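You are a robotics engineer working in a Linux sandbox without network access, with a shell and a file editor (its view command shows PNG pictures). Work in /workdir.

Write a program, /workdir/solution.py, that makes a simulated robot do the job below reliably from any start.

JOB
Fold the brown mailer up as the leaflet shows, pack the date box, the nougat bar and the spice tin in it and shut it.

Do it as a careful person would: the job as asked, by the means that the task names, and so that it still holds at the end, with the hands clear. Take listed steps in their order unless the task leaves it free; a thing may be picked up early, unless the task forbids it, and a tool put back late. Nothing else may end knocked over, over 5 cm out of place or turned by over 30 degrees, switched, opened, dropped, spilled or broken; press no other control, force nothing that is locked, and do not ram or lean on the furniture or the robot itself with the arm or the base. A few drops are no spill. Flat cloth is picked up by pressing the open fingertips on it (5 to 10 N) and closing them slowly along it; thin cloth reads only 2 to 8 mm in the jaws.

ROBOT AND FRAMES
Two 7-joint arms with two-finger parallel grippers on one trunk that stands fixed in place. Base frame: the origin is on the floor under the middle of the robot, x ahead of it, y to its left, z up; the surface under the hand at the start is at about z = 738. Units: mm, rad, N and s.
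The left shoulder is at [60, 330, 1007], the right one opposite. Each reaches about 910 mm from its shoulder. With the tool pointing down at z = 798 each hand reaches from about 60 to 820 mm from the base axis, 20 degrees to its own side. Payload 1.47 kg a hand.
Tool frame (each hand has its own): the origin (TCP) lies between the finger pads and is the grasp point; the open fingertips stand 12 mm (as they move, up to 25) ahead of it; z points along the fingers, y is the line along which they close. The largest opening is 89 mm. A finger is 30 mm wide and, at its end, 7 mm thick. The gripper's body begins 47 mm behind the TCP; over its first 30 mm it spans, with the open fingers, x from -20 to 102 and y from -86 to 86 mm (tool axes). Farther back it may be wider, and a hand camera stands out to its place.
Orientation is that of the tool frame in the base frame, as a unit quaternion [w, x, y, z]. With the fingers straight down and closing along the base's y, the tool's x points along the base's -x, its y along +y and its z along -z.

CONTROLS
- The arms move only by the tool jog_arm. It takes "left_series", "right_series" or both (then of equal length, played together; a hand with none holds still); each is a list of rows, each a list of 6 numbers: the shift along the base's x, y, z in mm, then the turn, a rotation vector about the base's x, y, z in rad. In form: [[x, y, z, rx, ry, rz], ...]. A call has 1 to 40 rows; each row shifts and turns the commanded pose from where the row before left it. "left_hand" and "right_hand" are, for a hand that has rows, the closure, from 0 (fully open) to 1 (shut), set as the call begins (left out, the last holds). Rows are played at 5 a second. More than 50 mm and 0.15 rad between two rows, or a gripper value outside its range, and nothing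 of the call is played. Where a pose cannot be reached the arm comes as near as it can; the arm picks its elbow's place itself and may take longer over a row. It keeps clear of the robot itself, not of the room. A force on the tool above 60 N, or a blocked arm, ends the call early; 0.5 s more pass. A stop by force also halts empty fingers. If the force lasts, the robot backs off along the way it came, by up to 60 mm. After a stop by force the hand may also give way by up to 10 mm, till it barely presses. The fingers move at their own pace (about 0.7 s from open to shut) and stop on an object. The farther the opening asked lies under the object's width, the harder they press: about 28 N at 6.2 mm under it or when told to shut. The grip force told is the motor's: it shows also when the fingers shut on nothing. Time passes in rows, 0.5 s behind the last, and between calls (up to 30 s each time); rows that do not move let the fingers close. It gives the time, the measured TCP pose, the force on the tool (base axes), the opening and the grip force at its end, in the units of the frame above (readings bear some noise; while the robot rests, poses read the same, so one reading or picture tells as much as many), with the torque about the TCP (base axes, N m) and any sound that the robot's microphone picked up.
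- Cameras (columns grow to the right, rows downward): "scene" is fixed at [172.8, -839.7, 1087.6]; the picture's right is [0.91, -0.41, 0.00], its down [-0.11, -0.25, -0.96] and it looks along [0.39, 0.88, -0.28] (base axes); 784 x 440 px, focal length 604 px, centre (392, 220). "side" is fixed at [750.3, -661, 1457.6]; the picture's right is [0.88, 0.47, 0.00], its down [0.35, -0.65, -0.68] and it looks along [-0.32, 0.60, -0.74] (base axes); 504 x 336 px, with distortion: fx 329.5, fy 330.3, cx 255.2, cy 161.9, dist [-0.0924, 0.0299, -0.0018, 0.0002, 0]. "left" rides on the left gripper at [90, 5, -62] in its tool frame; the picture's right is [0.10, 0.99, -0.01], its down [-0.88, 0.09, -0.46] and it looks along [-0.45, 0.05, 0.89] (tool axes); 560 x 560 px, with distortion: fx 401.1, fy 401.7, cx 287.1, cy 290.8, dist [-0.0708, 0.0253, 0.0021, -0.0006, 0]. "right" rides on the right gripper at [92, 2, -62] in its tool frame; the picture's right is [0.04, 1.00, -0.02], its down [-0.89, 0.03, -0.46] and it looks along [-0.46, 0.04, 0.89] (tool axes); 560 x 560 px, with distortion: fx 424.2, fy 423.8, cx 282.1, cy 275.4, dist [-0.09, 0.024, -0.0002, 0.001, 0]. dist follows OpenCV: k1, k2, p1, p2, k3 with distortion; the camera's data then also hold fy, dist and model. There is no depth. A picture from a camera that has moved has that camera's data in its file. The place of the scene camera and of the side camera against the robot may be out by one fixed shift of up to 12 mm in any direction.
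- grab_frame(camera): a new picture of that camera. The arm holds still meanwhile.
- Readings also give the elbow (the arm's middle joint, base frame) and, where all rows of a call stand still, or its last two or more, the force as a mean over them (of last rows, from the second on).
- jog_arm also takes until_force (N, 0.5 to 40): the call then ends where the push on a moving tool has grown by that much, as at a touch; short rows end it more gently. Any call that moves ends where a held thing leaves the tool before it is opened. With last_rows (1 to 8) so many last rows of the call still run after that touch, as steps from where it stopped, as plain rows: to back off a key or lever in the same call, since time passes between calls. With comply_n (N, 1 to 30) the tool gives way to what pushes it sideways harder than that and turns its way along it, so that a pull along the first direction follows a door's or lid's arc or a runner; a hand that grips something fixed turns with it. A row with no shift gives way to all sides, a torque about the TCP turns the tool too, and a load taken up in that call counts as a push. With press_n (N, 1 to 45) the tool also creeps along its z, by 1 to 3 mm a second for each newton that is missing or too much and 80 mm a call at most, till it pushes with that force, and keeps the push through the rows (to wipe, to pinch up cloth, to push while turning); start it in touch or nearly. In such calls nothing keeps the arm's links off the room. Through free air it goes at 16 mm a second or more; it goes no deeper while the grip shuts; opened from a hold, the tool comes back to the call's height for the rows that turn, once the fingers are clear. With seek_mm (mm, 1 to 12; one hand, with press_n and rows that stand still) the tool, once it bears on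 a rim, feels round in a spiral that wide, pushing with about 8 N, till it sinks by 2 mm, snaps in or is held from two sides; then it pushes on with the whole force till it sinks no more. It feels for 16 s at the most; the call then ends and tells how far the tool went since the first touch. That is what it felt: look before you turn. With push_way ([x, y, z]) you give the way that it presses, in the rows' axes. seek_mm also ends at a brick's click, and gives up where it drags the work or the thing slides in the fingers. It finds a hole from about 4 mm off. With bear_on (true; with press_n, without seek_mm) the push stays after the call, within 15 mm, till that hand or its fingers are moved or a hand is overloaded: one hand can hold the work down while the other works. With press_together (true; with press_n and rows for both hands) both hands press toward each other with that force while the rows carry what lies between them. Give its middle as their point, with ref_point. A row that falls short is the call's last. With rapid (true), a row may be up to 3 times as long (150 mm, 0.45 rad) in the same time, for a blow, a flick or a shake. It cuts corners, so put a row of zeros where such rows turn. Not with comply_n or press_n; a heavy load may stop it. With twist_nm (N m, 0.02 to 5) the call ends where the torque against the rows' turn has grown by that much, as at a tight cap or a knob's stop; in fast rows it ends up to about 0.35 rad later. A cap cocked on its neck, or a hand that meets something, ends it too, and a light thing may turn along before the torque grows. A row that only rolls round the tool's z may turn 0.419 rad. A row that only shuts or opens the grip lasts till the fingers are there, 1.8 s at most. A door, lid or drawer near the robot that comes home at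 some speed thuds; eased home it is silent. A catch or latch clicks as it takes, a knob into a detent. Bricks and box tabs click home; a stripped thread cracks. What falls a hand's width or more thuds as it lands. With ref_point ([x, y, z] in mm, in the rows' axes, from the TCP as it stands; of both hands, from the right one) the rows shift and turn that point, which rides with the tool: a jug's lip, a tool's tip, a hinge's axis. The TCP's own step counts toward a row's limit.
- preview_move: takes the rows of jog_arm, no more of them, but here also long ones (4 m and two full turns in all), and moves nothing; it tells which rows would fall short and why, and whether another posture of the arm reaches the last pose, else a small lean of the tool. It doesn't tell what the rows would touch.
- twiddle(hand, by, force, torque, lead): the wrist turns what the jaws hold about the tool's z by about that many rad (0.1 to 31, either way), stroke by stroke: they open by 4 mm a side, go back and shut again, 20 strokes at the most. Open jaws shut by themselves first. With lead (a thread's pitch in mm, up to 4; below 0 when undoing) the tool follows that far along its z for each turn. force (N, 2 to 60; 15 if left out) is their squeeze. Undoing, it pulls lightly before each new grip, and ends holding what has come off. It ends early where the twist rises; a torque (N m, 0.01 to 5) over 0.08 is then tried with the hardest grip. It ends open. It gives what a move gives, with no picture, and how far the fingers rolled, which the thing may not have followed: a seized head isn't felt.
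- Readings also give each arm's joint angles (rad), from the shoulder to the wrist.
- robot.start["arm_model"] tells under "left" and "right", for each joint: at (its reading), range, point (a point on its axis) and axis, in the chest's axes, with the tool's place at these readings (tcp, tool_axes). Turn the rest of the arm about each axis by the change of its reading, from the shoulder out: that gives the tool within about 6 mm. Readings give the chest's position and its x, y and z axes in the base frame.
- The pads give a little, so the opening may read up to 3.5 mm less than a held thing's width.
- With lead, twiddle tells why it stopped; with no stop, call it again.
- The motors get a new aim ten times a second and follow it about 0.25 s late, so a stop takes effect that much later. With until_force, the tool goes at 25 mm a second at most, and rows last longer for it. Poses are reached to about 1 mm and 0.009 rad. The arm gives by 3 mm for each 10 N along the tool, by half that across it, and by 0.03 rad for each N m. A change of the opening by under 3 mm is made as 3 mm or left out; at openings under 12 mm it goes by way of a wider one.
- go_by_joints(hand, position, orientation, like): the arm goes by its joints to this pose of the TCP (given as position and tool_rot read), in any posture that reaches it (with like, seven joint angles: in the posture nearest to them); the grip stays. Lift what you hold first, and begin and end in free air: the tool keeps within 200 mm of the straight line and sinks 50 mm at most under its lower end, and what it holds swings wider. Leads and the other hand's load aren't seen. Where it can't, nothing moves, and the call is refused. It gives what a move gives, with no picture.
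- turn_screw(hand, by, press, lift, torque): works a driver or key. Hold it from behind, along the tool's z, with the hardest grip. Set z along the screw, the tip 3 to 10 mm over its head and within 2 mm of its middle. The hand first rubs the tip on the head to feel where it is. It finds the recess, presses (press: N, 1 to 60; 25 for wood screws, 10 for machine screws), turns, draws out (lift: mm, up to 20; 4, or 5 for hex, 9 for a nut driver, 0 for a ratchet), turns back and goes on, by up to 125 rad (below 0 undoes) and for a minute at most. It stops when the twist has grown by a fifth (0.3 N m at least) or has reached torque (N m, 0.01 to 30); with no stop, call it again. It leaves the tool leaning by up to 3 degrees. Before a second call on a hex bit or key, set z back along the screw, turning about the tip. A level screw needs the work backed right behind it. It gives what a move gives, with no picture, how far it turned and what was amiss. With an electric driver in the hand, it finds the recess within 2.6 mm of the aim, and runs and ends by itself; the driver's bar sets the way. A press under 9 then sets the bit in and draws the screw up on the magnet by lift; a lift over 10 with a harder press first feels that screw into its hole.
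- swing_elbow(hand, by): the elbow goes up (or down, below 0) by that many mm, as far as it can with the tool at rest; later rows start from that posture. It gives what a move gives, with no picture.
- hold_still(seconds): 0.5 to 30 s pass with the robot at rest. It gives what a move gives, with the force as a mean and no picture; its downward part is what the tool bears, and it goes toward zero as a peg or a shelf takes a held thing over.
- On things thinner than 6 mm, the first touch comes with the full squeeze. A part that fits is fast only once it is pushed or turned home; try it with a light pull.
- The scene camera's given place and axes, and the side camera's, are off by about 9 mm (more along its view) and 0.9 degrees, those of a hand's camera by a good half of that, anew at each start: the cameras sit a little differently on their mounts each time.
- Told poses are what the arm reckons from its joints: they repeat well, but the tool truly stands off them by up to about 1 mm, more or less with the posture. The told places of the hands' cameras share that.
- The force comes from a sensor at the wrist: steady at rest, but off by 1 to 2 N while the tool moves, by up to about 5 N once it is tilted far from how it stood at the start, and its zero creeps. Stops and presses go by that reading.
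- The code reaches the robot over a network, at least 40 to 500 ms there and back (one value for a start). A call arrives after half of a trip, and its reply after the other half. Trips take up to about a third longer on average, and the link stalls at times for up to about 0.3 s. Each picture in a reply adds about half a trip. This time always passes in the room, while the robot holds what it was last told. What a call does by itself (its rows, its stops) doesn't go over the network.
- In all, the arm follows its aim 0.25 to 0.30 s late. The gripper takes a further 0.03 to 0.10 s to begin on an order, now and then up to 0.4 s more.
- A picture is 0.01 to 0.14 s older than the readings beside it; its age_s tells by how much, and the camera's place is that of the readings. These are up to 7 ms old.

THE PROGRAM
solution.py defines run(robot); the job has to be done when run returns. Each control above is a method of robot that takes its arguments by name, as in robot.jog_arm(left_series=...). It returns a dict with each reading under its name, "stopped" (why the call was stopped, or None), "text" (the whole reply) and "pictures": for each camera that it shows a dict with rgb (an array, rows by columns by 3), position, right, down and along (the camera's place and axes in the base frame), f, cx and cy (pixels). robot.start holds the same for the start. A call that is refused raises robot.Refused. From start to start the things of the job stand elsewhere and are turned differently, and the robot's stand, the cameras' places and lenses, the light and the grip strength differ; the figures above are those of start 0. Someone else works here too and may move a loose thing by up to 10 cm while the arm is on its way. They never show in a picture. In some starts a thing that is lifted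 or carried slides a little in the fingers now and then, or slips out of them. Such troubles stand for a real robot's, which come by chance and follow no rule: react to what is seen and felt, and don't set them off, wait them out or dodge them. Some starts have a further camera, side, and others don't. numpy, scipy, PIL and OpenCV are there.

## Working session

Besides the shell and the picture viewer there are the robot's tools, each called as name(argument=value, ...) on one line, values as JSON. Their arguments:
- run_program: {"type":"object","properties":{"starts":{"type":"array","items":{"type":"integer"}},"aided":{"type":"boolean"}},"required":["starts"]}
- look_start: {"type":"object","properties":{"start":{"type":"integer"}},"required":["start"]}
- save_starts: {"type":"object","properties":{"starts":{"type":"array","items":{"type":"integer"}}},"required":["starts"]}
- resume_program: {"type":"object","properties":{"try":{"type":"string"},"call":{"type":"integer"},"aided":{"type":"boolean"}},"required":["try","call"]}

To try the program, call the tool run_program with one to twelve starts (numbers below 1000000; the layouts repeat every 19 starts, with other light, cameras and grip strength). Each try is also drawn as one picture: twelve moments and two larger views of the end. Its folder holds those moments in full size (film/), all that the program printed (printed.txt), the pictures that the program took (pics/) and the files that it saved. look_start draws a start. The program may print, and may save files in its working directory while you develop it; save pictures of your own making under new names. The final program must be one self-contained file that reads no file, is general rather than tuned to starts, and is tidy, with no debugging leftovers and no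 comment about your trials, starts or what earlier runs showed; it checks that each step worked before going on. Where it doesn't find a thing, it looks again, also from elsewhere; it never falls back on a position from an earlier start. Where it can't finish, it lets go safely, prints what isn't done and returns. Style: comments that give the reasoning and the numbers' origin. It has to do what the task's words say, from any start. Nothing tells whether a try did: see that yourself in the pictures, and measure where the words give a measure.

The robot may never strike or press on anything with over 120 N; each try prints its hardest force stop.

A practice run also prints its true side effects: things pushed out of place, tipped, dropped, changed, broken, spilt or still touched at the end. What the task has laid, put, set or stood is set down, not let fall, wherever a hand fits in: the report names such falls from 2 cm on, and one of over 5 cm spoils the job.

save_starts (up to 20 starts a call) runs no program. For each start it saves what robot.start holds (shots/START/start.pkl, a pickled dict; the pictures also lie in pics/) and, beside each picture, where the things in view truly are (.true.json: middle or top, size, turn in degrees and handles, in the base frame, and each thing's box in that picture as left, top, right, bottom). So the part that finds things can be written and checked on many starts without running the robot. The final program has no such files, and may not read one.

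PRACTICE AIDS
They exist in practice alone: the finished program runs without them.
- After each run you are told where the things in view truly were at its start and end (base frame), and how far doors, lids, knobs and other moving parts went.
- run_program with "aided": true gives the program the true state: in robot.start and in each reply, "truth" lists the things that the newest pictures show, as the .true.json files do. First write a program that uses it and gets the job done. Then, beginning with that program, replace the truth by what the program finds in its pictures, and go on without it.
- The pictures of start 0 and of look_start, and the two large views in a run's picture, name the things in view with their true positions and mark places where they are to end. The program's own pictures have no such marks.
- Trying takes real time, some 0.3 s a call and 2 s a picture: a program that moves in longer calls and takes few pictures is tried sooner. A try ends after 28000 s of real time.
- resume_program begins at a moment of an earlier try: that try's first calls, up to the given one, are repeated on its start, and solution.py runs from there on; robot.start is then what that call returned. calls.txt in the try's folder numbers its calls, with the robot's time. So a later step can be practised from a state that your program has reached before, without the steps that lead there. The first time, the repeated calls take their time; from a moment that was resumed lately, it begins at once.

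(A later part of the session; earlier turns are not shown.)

View /workdir/tmp/scenes.png

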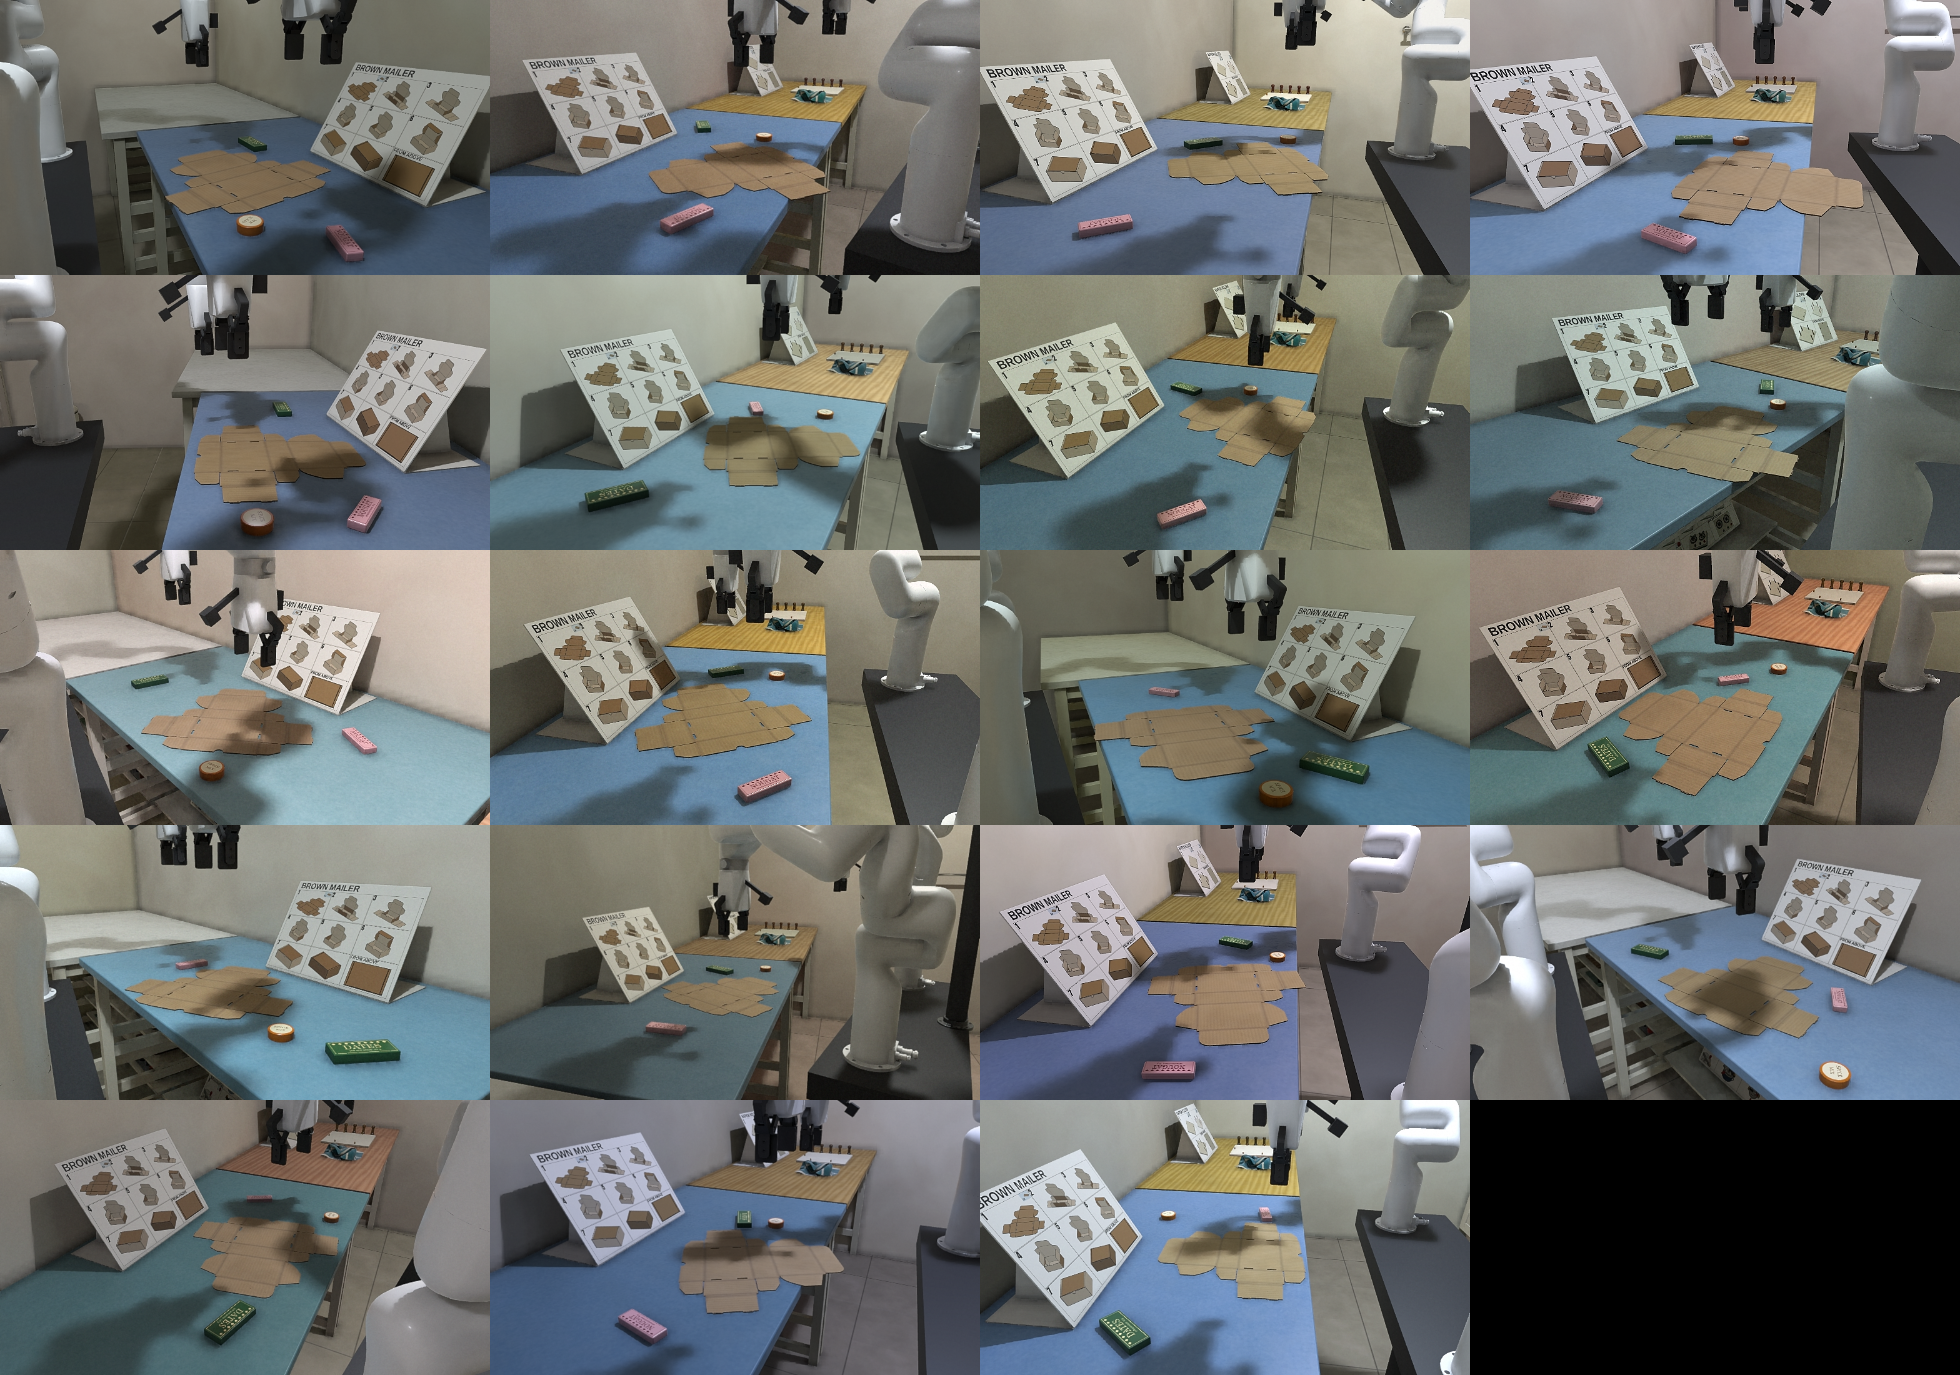

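```bash
cd /workdir; mkdir -p dev; cat > solution.py <<'E'
import numpy as np, pickle
from scipy.spatial.transform import Rotation as Rot
def rot(q): return Rot.from_quat([q[1],q[2],q[3],q[0]])
DOWN=Rot.from_quat([0,1,0,0])
def run(robot):
    st={'r':robot.start}
    def go(**kw):
        r=st['r']; n=1; D={}
        for h,(p,R) in kw.items():
            d=np.array(p)-r[h+'_position']; w=(R*rot(r[h+'_tool_rot']).inv()).as_rotvec()
            D[h]=np.r_[d,w]; n=max(n,int(np.ceil(max(np.linalg.norm(d)/40,np.linalg.norm(w)/.14))))
        st['r']=robot.jog_arm(**{h+'_series':[(D[h]/n).tolist()]*n for h in D})
        print(st['r']['text']); print(list(st['r'].keys()), list(st['r']['pictures']))
    pics=[]
    def pic(c):
        r=robot.grab_frame(camera=c); pics.append((c,r['pictures'][c],{k:v for k,v in st['r'].items() if k!='pictures'})); return r
    go(left=([560,40,1080],Rot.from_rotvec([0,.47,0])*DOWN))
    r=pic('left'); print(r['text'], list(r.keys()), [t['name'] for t in r['truth']])
    go(left=([620,40,960],Rot.from_rotvec([0,.47,0])*DOWN)); pic('left')
    go(left=([460,70,930],Rot.from_rotvec([0,.47,0])*DOWN)); pic('left')
    go(left=([640,0,1060],Rot.from_rotvec([0,-.6,0])*DOWN)); pic('left')
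    # look at the right hand
    go(left=([500,100,1000],Rot.from_rotvec([0,0,1.57])*DOWN), right=([500,-200,960],DOWN))
    print(robot.preview_move(left_series=[[0,-100,0,0,0,0]]*4)['text'])
    print(robot.preview_move(left_series=[[0,-100,0,0,0,0]]*4))
    r=robot.go_by_joints(hand='left',position=[500,0,1040],orientation=np.roll((Rot.from_rotvec([0,0,-1.5708])*Rot.from_rotvec([0,-1.1,0])*DOWN).as_quat(),1).tolist()); st['r']=r; print(r['text'])
    pic('left'); pic('scene')
    go(right=([500,-200,960],Rot.from_rotvec([0,0,-1.5708])*DOWN)); pic('left')
    st['r']=robot.jog_arm(right_series=[[0]*6],right_hand=1.0); pic('left')
    go(right=([500,-200,960],Rot.from_rotvec([0,0,-3.1416])*DOWN)); pic('left')
    go(right=([500,-130,980],Rot.from_rotvec([0,0,-4.712])*DOWN)); pic('left')
    st['r']=robot.jog_arm(right_series=[[0]*6],right_hand=0.0); pic('left')
    pickle.dump(pics,open('p.pkl','wb'))
E
```

```text
(no output)
```

run_program(starts=[18], aided=true)

```text
start 18: the program ran to its end; ended at 31 s after 24 calls; force stops 0; side effects: none; picture: runs/002_start18/film.png
truly, at the start (base frame, mm): brown mailer middle [476.0, -28.0, 750.0], turned -84.0 degrees; date box middle [698.0, 354.0, 758.0], turned -34.0 degrees; brown mailer inside top [480.0, -28.0, 752.0], turned -84.0 degrees; nougat bar middle [491.0, -304.0, 757.0], turned -77.0 degrees; spice tin middle [816.0, -224.0, 757.0], turned -133.0 degrees; brown mailer left inner wall middle [456.0, 155.0, 750.0], turned to 0.0 degrees (shut 90.0, open 0.0); brown mailer left wall top middle [460.0, 123.0, 750.0], turned to 0.0 degrees (shut 90.0, open 0.0); brown mailer left outer wall middle [463.0, 91.0, 750.0], turned to -0.0 degrees (shut 90.0, open 0.0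); brown mailer left front ear middle [380.0, 74.0, 750.0], turned to -0.0 degrees (shut 90.0, open 0.0); brown mailer right front ear middle [405.0, -149.0, 750.0], turned to -0.0 degrees (shut 90.0, open 0.0); brown mailer right inner wall middle [497.0, -211.0, 750.0], turned to 0.0 degrees (shut 90.0, open 0.0); brown mailer right wall top middle [493.0, -179.0, 750.0], turned to 0.0 degrees (shut 90.0, open 0.0); brown mailer right outer wall middle [490.0, -147.0, 750.0], turned to -0.0 degrees (shut 90.0, open 0.0); brown mailer left back ear middle [548.0, 93.0, 750.0], turned to 0.0 degrees (shut 90.0, open 0.0); brown mailer front wall middle [392.0, -37.0, 750.0], turned to 0.0 degrees (shut 90.0, open 0.0); brown mailer right back ear middle [573.0, -130.0, 750.0], turned to 0.0 degrees (shut 90.0, open 0.0)
truly, at the end (base frame, mm): brown mailer middle [476.0, -28.0, 750.0], turned -84.0 degrees; date box middle [698.0, 354.0, 758.0], turned -34.0 degrees; brown mailer inside top [480.0, -28.0, 752.0], turned -84.0 degrees; nougat bar middle [491.0, -304.0, 757.0], turned -77.0 degrees; spice tin middle [816.0, -224.0, 757.0], turned -133.0 degrees; brown mailer right outer wall middle [490.0, -147.0, 750.0], turned to -0.0 degrees (shut 90.0, open 0.0); brown mailer right wall top middle [493.0, -179.0, 750.0], turned to 0.0 degrees (shut 90.0, open 0.0); brown mailer right back ear middle [573.0, -130.0, 750.0], turned to 0.0 degrees (shut 90.0, open 0.0); brown mailer right inner wall middle [497.0, -211.0, 750.0], turned to 0.0 degrees (shut 90.0, open 0.0); brown mailer right front ear middle [405.0, -149.0, 750.0], turned to -0.0 degrees (shut 90.0, open 0.0); brown mailer back wall middle [562.0, -19.0, 750.0], turned to -0.0 degrees (shut 90.0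, open 0.0); brown mailer front wall middle [392.0, -37.0, 750.0], turned to 0.0 degrees (shut 90.0, open 0.0); brown mailer right lid wing middle [657.0, -109.0, 750.0], turned to 0.0 degrees (shut 90.0, open 0.0); brown mailer lid middle [645.0, -9.0, 750.0], turned to -0.0 degrees (shut 90.0, open 0.0); brown mailer left outer wall middle [463.0, 91.0, 750.0], turned to -0.0 degrees (shut 90.0, open 0.0); brown mailer left back ear middle [548.0, 93.0, 750.0], turned to 0.0 degrees (shut 90.0, open 0.0)
truly, parts that move: brown mailer left inner wall turns from 90 (shut) to 0 (open) degrees: 0 at the start, 0 to 0 on the way, 0 at the end; brown mailer left wall top turns from 90 (shut) to 0 (open) degrees: 0 at the start, 0 to 0 on the way, 0 at the end; brown mailer left outer wall turns from 90 (shut) to 0 (open) degrees: -0 at the start, -0 to -0 on the way, -0 at the end; brown mailer left front ear turns from 90 (shut) to 0 (open) degrees: -0 at the start, -0 to -0 on the way, -0 at the end; brown mailer right front ear turns from 90 (shut) to 0 (open) degrees: -0 at the start, -0 to -0 on the way, -0 at the end; brown mailer right inner wall turns from 90 (shut) to 0 (open) degrees: 0 at the start, 0 to 0 on the way, 0 at the end; brown mailer right wall top turns from 90 (shut) to 0 (open) degrees: 0 at the start, 0 to 0 on the way, 0 at the end; brown mailer right outer wall turns from 90 (shut) to 0 (open) degrees: -0 at the start, -0 to -0 on the way, -0 at the end
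ctures'] []
time_s: 25.3
left_position: [500.0, 0.0, 1039.7]
left_tool_rot: [0.37, 0.604, 0.602, -0.369]
left_wrist_force: [-0.2, 0.3, -0.4]
left_ft_torque: [-0.07, -0.01, 0.02]
left_gripper_width: 88.8
left_finger_force: 0.0
left_joint angles: [0.501, 0.028, -0.182, 2.112, 1.307, 1.072, 1.147]
left_elbow: [117.0, 310.1, 1298.2]
right_position: [499.7, -199.8, 960.2]
right_tool_rot: [0.003, 1.0, -0.001, -0.001]
right_wrist_force: [0.2, -0.8, 0.2]
right_ft_torque: [0.11, 0.03, -0.01]
right_gripper_width: 0.0
right_finger_force: 22.7
right_joint angles: [1.419, -0.058, -1.112, 2.089, -0.065, 1.082, 0.34]
right_elbow: [107.0, -331.0, 1301.0]
right joints allow a turn about the tool's z of: [2.618, -4.014]
chest position: [-0.1, 0.0, 1007.0]
chest axes: [[1.0, 0.0, 0.0], [0.0, 1.0, 0.0], [0.0, 0.0, 1.0]]
['stopped', 'text', 'time_s', 'left_position', 'left_tool_rot', 'left_wrist_force', 'left_ft_torque', 'left_gripper_width', 'left_finger_force', 'left_joint angles', 'left_elbow', 'right_position', 'right_tool_rot', 'right_wrist_force', 'right_ft_torque', 'right_gripper_width', 'right_finger_force', 'right_joint angles', 'right_elbow', "right joints allow a turn about the tool's z of", 'chest position', 'chest axes', 'truth', 'pictures'] []
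time_s: 28.8
left_position: [500.1, 0.1, 1039.6]
left_tool_rot: [0.37, 0.604, 0.602, -0.369]
left_wrist_force: [-0.3, 0.1, -0.5]
left_ft_torque: [-0.08, -0.02, 0.03]
left_gripper_width: 88.8
left_finger_force: 0.0
left_joint angles: [0.501, 0.028, -0.182, 2.112, 1.307, 1.072, 1.147]
left_elbow: [117.0, 310.1, 1298.2]
right_position: [499.7, -130.2, 979.8]
right_tool_rot: [0.0, -0.706, 0.708, -0.004]
right_wrist_force: [-0.3, -0.4, 0.2]
right_ft_torque: [0.04, -0.06, 0.0]
right_gripper_width: 0.0
right_finger_force: 22.7
right_joint angles: [1.529, 0.077, -1.127, 1.965, 0.07, 1.143, 1.948]
right_elbow: [109.0, -287.0, 1297.1]
right joints allow a turn about the tool's z of: [1.745, -4.887]
chest position: [-0.1, 0.0, 1007.0]
chest axes: [[1.0, 0.0, 0.0], [0.0, 1.0, 0.0], [0.0, 0.0, 1.0]]
['stopped', 'text', 'time_s', 'left_position', 'left_tool_rot', 'left_wrist_force', 'left_ft_torque', 'left_gripper_width', 'left_finger_force', 'left_joint angles', 'left_elbow', 'right_position', 'right_tool_rot', 'right_wrist_force', 'right_ft_torque', 'right_gripper_width', 'right_finger_force', 'right_joint angles', 'right_elbow', "right joints allow a turn about the tool's z of", 'chest position', 'chest axes', 'truth', 'pictures'] []
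```

```bash
cd /workdir; ls -R runs/002_start18; cat runs/002_start18/calls.txt | cut -c1-200; grep -v -E "^(left_|right_|chest|\['stopped|time_s)" runs/002_start18/printed.txt | cut -c1-900
```

```text
runs/002_start18:
calls.txt
film
film.png
p.pkl
pics
printed.txt
solution.py

runs/002_start18/film:
00_0s.png
01_6s.png
02_6s.png
03_12s.png
04_12s.png
05_17s.png
06_17s.png
07_22s.png
08_22s.png
09_29s.png
10_29s.png
11_31s.png

runs/002_start18/pics:
000_left.json
000_left.png
000_right.json
000_right.png
000_scene.json
000_scene.png
000_side.json
000_side.png
002_left.json
002_left.png
004_left.json
004_left.png
007_left.json
007_left.png
009_left.json
009_left.png
015_left.json
015_left.png
016_scene.json
016_scene.png
018_left.json
018_left.png
021_left.json
021_left.png
023_left.json
023_left.png
026_left.json
026_left.png
028_left.json
028_left.png
1 2.2 s jog_arm
2 2.4 s grab_frame
3 3.6 s jog_arm
4 3.9 s grab_frame
5 5.8 s jog_arm
6 6.0 s grab_frame
7 8.6 s jog_arm
8 8.8 s grab_frame
9 12.1 s jog_arm
10 12.2 s preview_move
11 12.5 s preview_move
12 16.0 s go_by_joints
13 16.2 s grab_frame
14 16.5 s grab_frame
15 19.8 s jog_arm
16 20.0 s grab_frame
17 21.9 s jog_arm
18 22.1 s grab_frame
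19 25.3 s jog_arm
20 25.5 s grab_frame
21 28.8 s jog_arm
22 29.0 s grab_frame
23 30.6 s jog_arm
24 30.8 s grab_frame
left hand out of reach, approached as far as the arm can: row 5 (row 5: the arm is stretched; short by 31.0 mm and 0.07 rad)
left joints allow a turn about the tool's z of: [0.349, -5.76]
taken ['stopped', 'text', 'taken', 'truth', 'pictures'] ['brown mailer', 'date box', 'brown mailer inside', 'nougat bar', 'spice tin', 'brown mailer right front ear', 'brown mailer right inner wall', 'brown mailer right wall top', 'brown mailer left back ear', 'brown mailer right outer wall', 'brown mailer left outer wall', 'brown mailer back wall', 'brown mailer left lid wing', 'brown mailer left wall top', 'brown mailer left inner wall', 'brown mailer lid']
left hand out of reach, approached as far as the arm can: row 1 (row 1: the arm is stretched; short by 24.0 mm and 0.017 rad)
left joints allow a turn about the tool's z of: [0.349, -5.76]
left joints allow a turn about the tool's z of: [0.175, -6.283]
left joints allow a turn about the tool's z of: [0.698, -6.109]
left joints allow a turn about the tool's z of: [1.92, -4.887]
right joints allow a turn about the tool's z of: [5.76, -0.873]
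left hand would fall short: row 3, 4 (row 3: the arm would meet the other arm; short by 80.0 mm and 0.0 rad; no clear posture reaches the last pose from here)
{'stopped': None, 'text': 'left hand would fall short: row 3, 4 (row 3: the arm would meet the other arm; short by 80.0 mm and 0.0 rad; no clear posture reaches the last pose from here)', 'left hand would fall short': 'row 3, 4 (row 3: the arm would meet the other arm; short by 80.0 mm and 0.0 rad; no clear posture reaches the last pose from here)', 'truth': [{'name': 'brown mailer', 'centre': [476.0, -28.0, 750.0], 'size': [181.0, 113.0, 3.0], 'yaw': -84.0, 'tilt': 0, 'foot_top_z': [749.0, 752.0]}, {'name': 'date box', 'centre': [698.0, 354.0, 758.0], 'size': [115.0, 46.0, 18.0], 'yaw': -34.0, 'tilt': 0, 'foot_top_z': [749.0, 767.0]}, {'name': 'brown mailer inside', 'top': [480.0, -28.0, 752.0], 'size': [137.0, 86.0], 'yaw': -84.0}, {'name': 'nougat bar', 'centre': [491.0, -304.0, 757.0], 'size': [98.0, 33.0, 17.0], 'yaw': -77.0, 'tilt': 0, 'foot_top_z': [749.0, 766.0]}, {'name': 'spice
right joints allow a turn about the tool's z of: [4.189, -2.443]
right joints allow a turn about the tool's z of: [2.618, -4.014]
right joints allow a turn about the tool's z of: [1.745, -4.887]
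```

View /workdir/runs/002_start18/film.png

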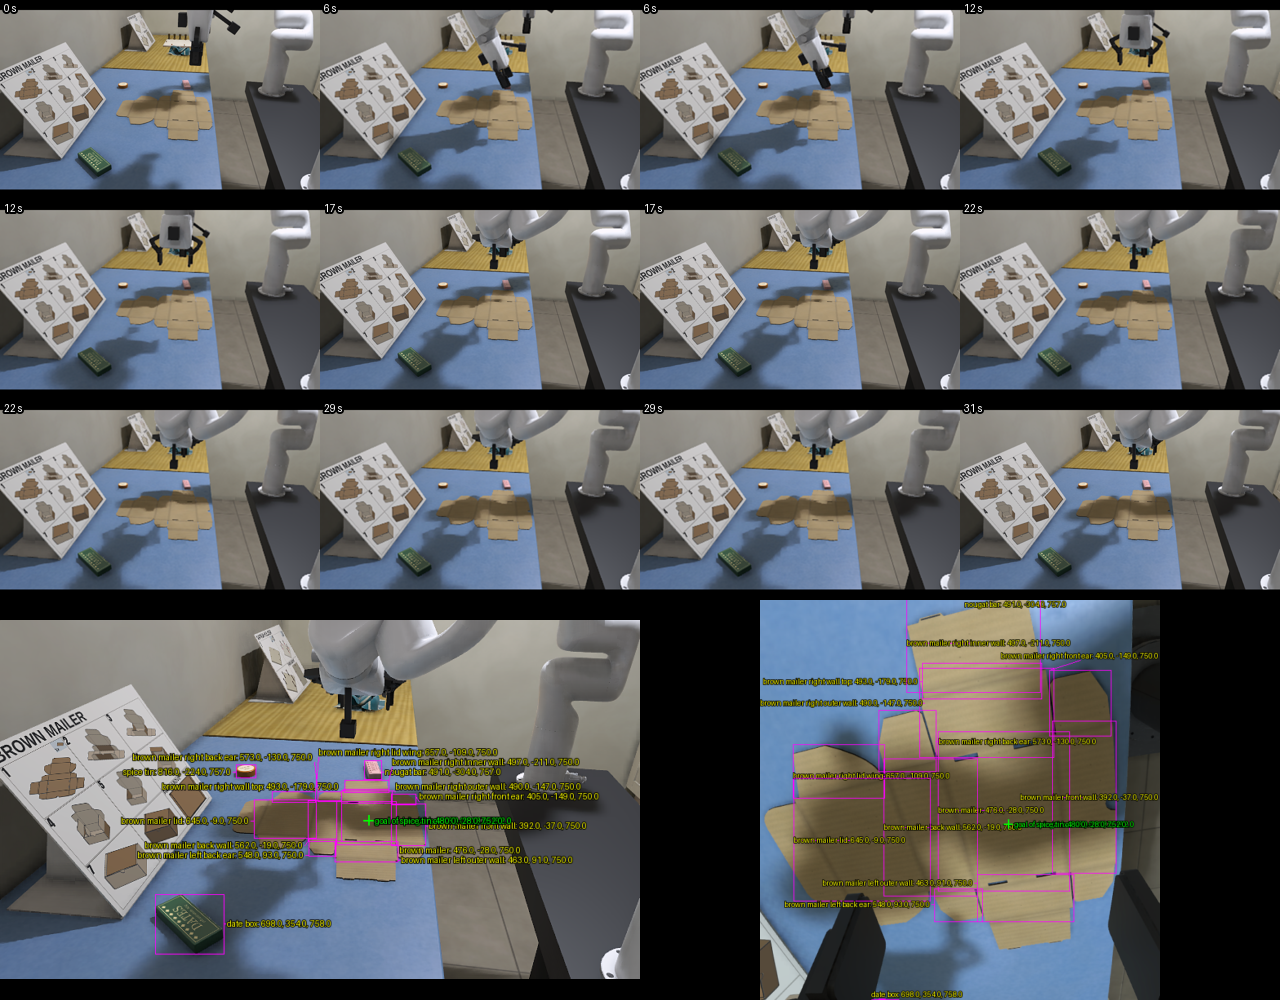

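```bash
cd /workdir; cat > dev/mont.py <<'E'
import sys,cv2,numpy as np
def mont(files,out,cols=3,w=560):
    ims=[]
    for f in files:
        im=cv2.imread(f) if isinstance(f,str) else f
        s=w/im.shape[1]; im=cv2.resize(im,None,fx=s,fy=s,interpolation=cv2.INTER_AREA if s<1 else cv2.INTER_CUBIC)
        if isinstance(f,str): cv2.putText(im,f.split('/')[-1][:-4],(4,16),0,.5,(0,255,255),1)
        ims.append(im)
    rows=[]
    for i in range(0,len(ims),cols):
        r=ims[i:i+cols]; h=max(a.shape[0] for a in r)
        r=[np.pad(a,((0,h-a.shape[0]),(0,w-a.shape[1]),(0,0))) for a in r]+[np.zeros((h,w,3),np.uint8)]*(cols-len(r))
        rows.append(np.hstack(r))
    cv2.imwrite(out,np.vstack(rows))
if __name__=='__main__':
    mont(sys.argv[3:],'/workdir/tmp/m.png',int(sys.argv[1]),int(sys.argv[2]))
E
cd runs/002_start18/pics; python3 /workdir/dev/mont.py 3 560 002_left.png 007_left.png 009_left.png 015_left.png 018_left.png 021_left.png 023_left.png 026_left.png 028_left.png
```

```text
(no output)
```

View /workdir/tmp/m.png

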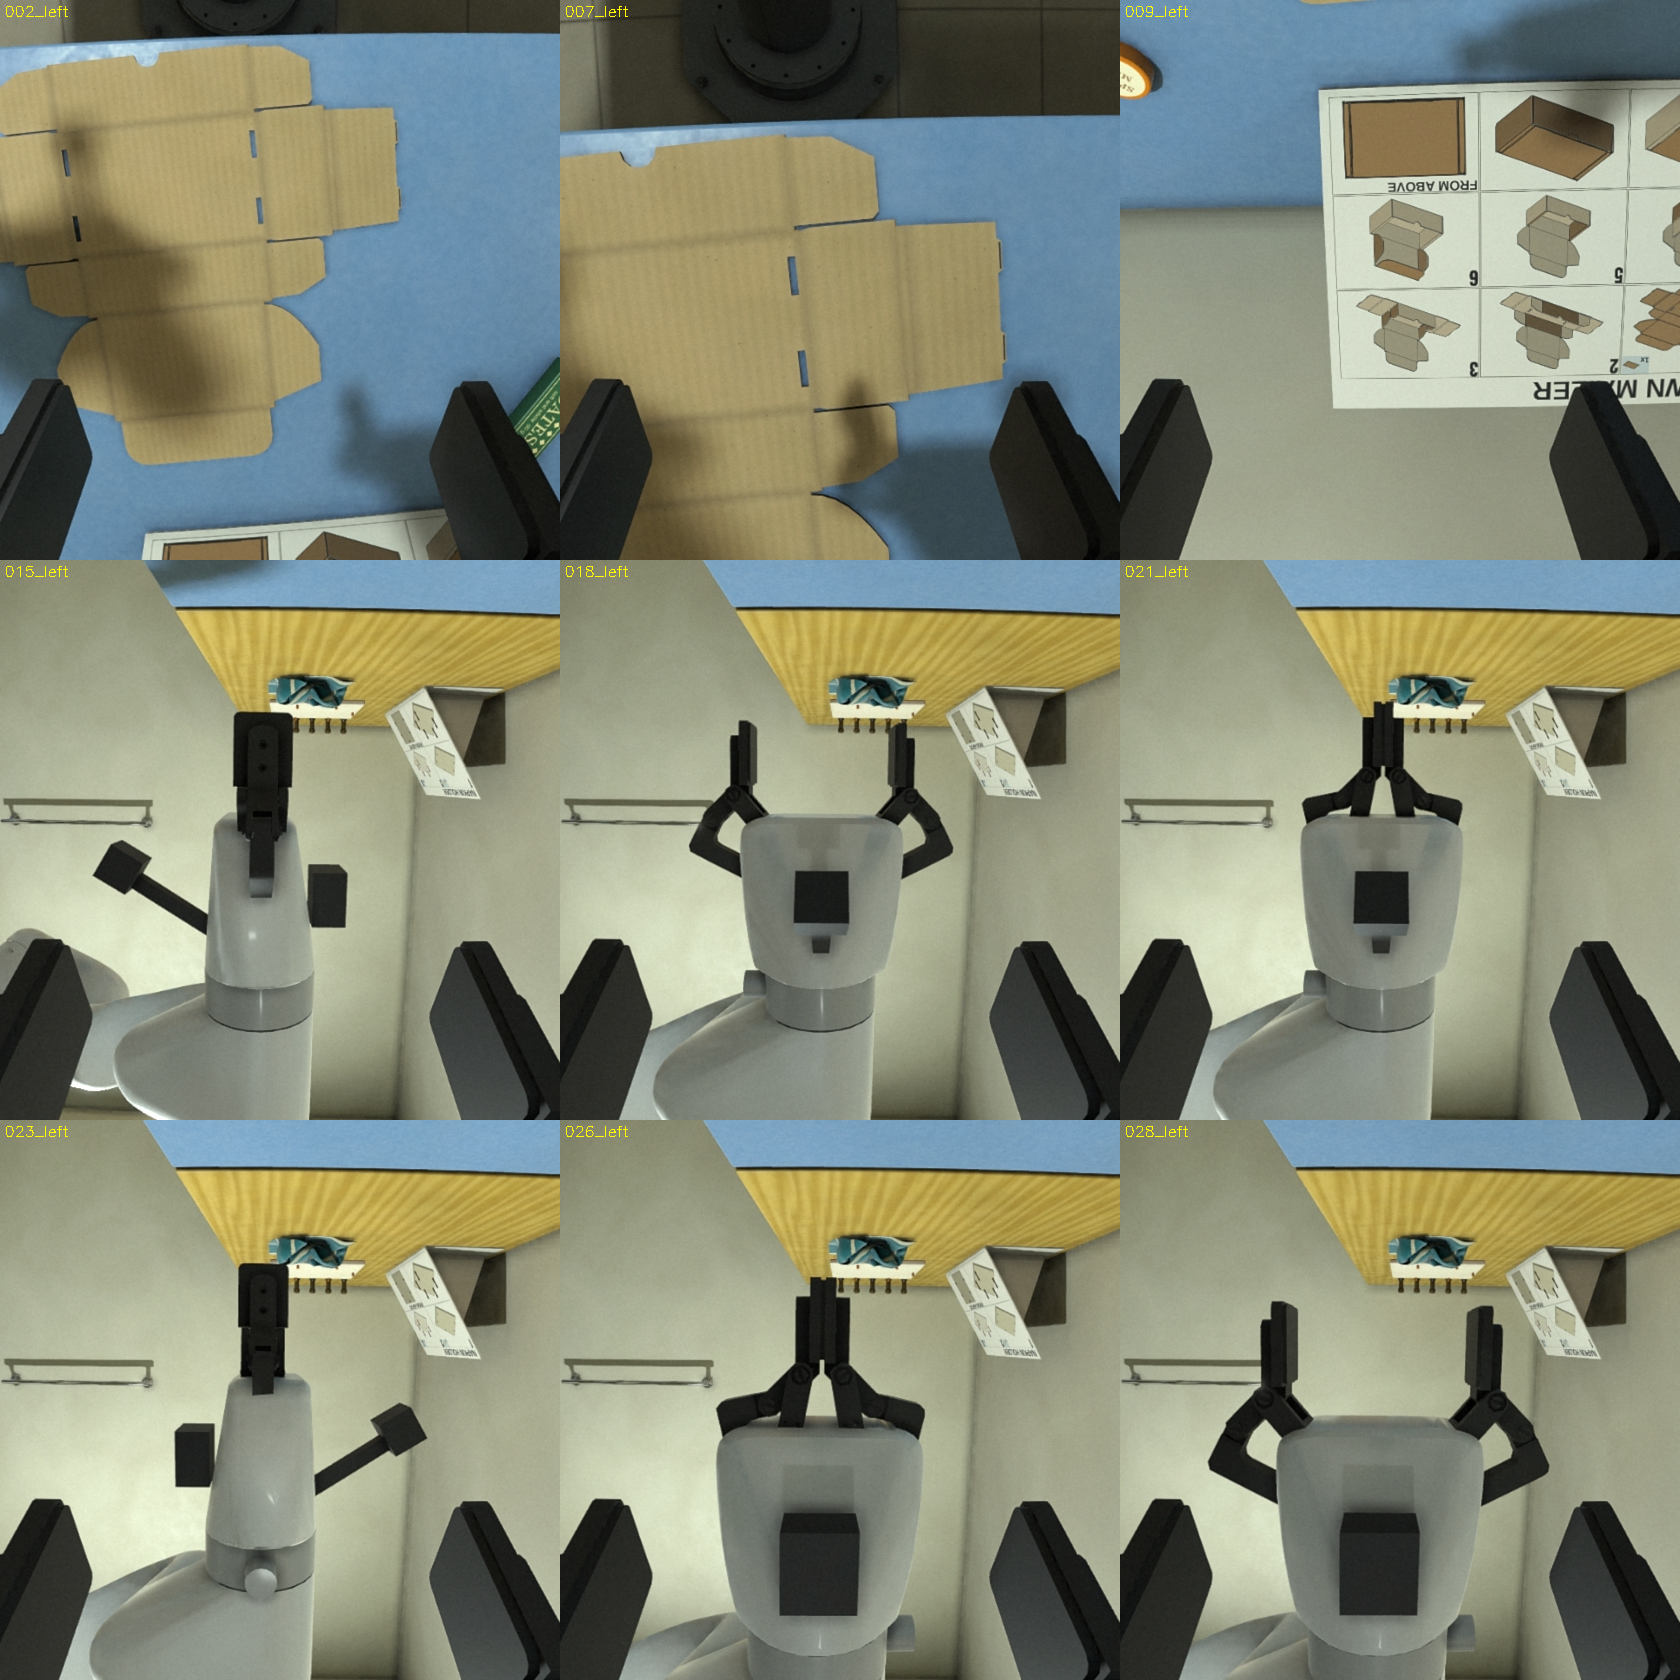

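```bash
cd /workdir; cat > dev/cam.py <<'E'
import numpy as np, cv2
from scipy.spatial.transform import Rotation as Rot
def qmat(q): return Rot.from_quat([q[1],q[2],q[3],q[0]]).as_matrix()
def project(pic,P):
    d=np.asarray(P,float)-pic['position']
    z=d@np.asarray(pic['along']); x=d@np.asarray(pic['right'])/z; y=d@np.asarray(pic['down'])/z
    if 'dist' in pic:
        k1,k2,p1,p2,k3=pic['dist']; r=x*x+y*y; g=1+r*(k1+r*(k2+r*k3))
        x,y=x*g+2*p1*x*y+p2*(r+2*x*x), y*g+p1*(r+2*y*y)+2*p2*x*y
    return np.stack([pic['f']*x+pic['cx'],pic.get('fy',pic['f'])*y+pic['cy']],-1)
def rectify(pic,o,ex,ey,xr,yr,s):
    X,Y=np.meshgrid(np.arange(xr[0],xr[1],1/s),np.arange(yr[1],yr[0],-1/s))
    uv=project(pic,o+X[...,None]*ex+Y[...,None]*ey).astype(np.float32)-0.5
    im=cv2.remap(pic['rgb'][...,::-1],uv[...,0],uv[...,1],cv2.INTER_CUBIC)
    return im
def grid(im,xr,yr,s,step=10):
    o=im.copy()
    for x in range(int(np.ceil(xr[0]/step))*step,xr[1],step):
        cv2.line(o,(int((x-xr[0])*s),0),(int((x-xr[0])*s),im.shape[0]),(0,0,255) if x%50==0 else (255,255,255),1)
    for y in range(int(np.ceil(yr[0]/step))*step,yr[1],step):
        cv2.line(o,(0,int((yr[1]-y)*s)),(im.shape[1],int((yr[1]-y)*s)),(0,0,255) if y%50==0 else (255,255,255),1)
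    o=cv2.addWeighted(o,.25,im,.75,0)
    for x in range(int(np.ceil(xr[0]/50))*50,xr[1],50): cv2.putText(o,str(x),(int((x-xr[0])*s)+2,12),0,.45,(0,0,255),1)
    for y in range(int(np.ceil(yr[0]/50))*50,yr[1],50): cv2.putText(o,str(y),(2,int((yr[1]-y)*s)-2),0,.45,(0,0,255),1)
    return o
E
cat > tmp/a.py <<'E'
import sys; sys.path.insert(0,'dev')
from cam import *; import pickle
P=pickle.load(open('runs/002_start18/p.pkl','rb'))
a=np.radians(-83.6); ex=np.array([np.cos(a),np.sin(a),0]); ey=np.array([-np.sin(a),np.cos(a),0]); o=np.array([476.3,-28,751.8])
xr=(-230,30); yr=(-125,290); s=3
A=grid(rectify(P[0][1],o,ex,ey,xr,yr,s),xr,yr,s); B=grid(rectify(P[2][1],o,ex,ey,xr,yr,s),xr,yr,s)
cv2.imwrite('tmp/m.png',np.hstack([A,B]))
out=[]
for i,ax in ((8,0),(9,1),(10,1)):
    r=P[i][2]; R=qmat(r['right_tool_rot']); p=np.array(r['right_position'])
    xr=(-70,120) if ax==0 else (-95,95); yr=(-200,35)
    im=rectify(P[i][1],p,R[:,ax],R[:,2],xr,yr,3.2); im=(255*(im/255.)**.55).astype(np.uint8)
    out.append(grid(im,xr,yr,3.2))
cv2.imwrite('tmp/m2.png',np.hstack(out))
E
python3 tmp/a.py
```

```text
(no output)
```

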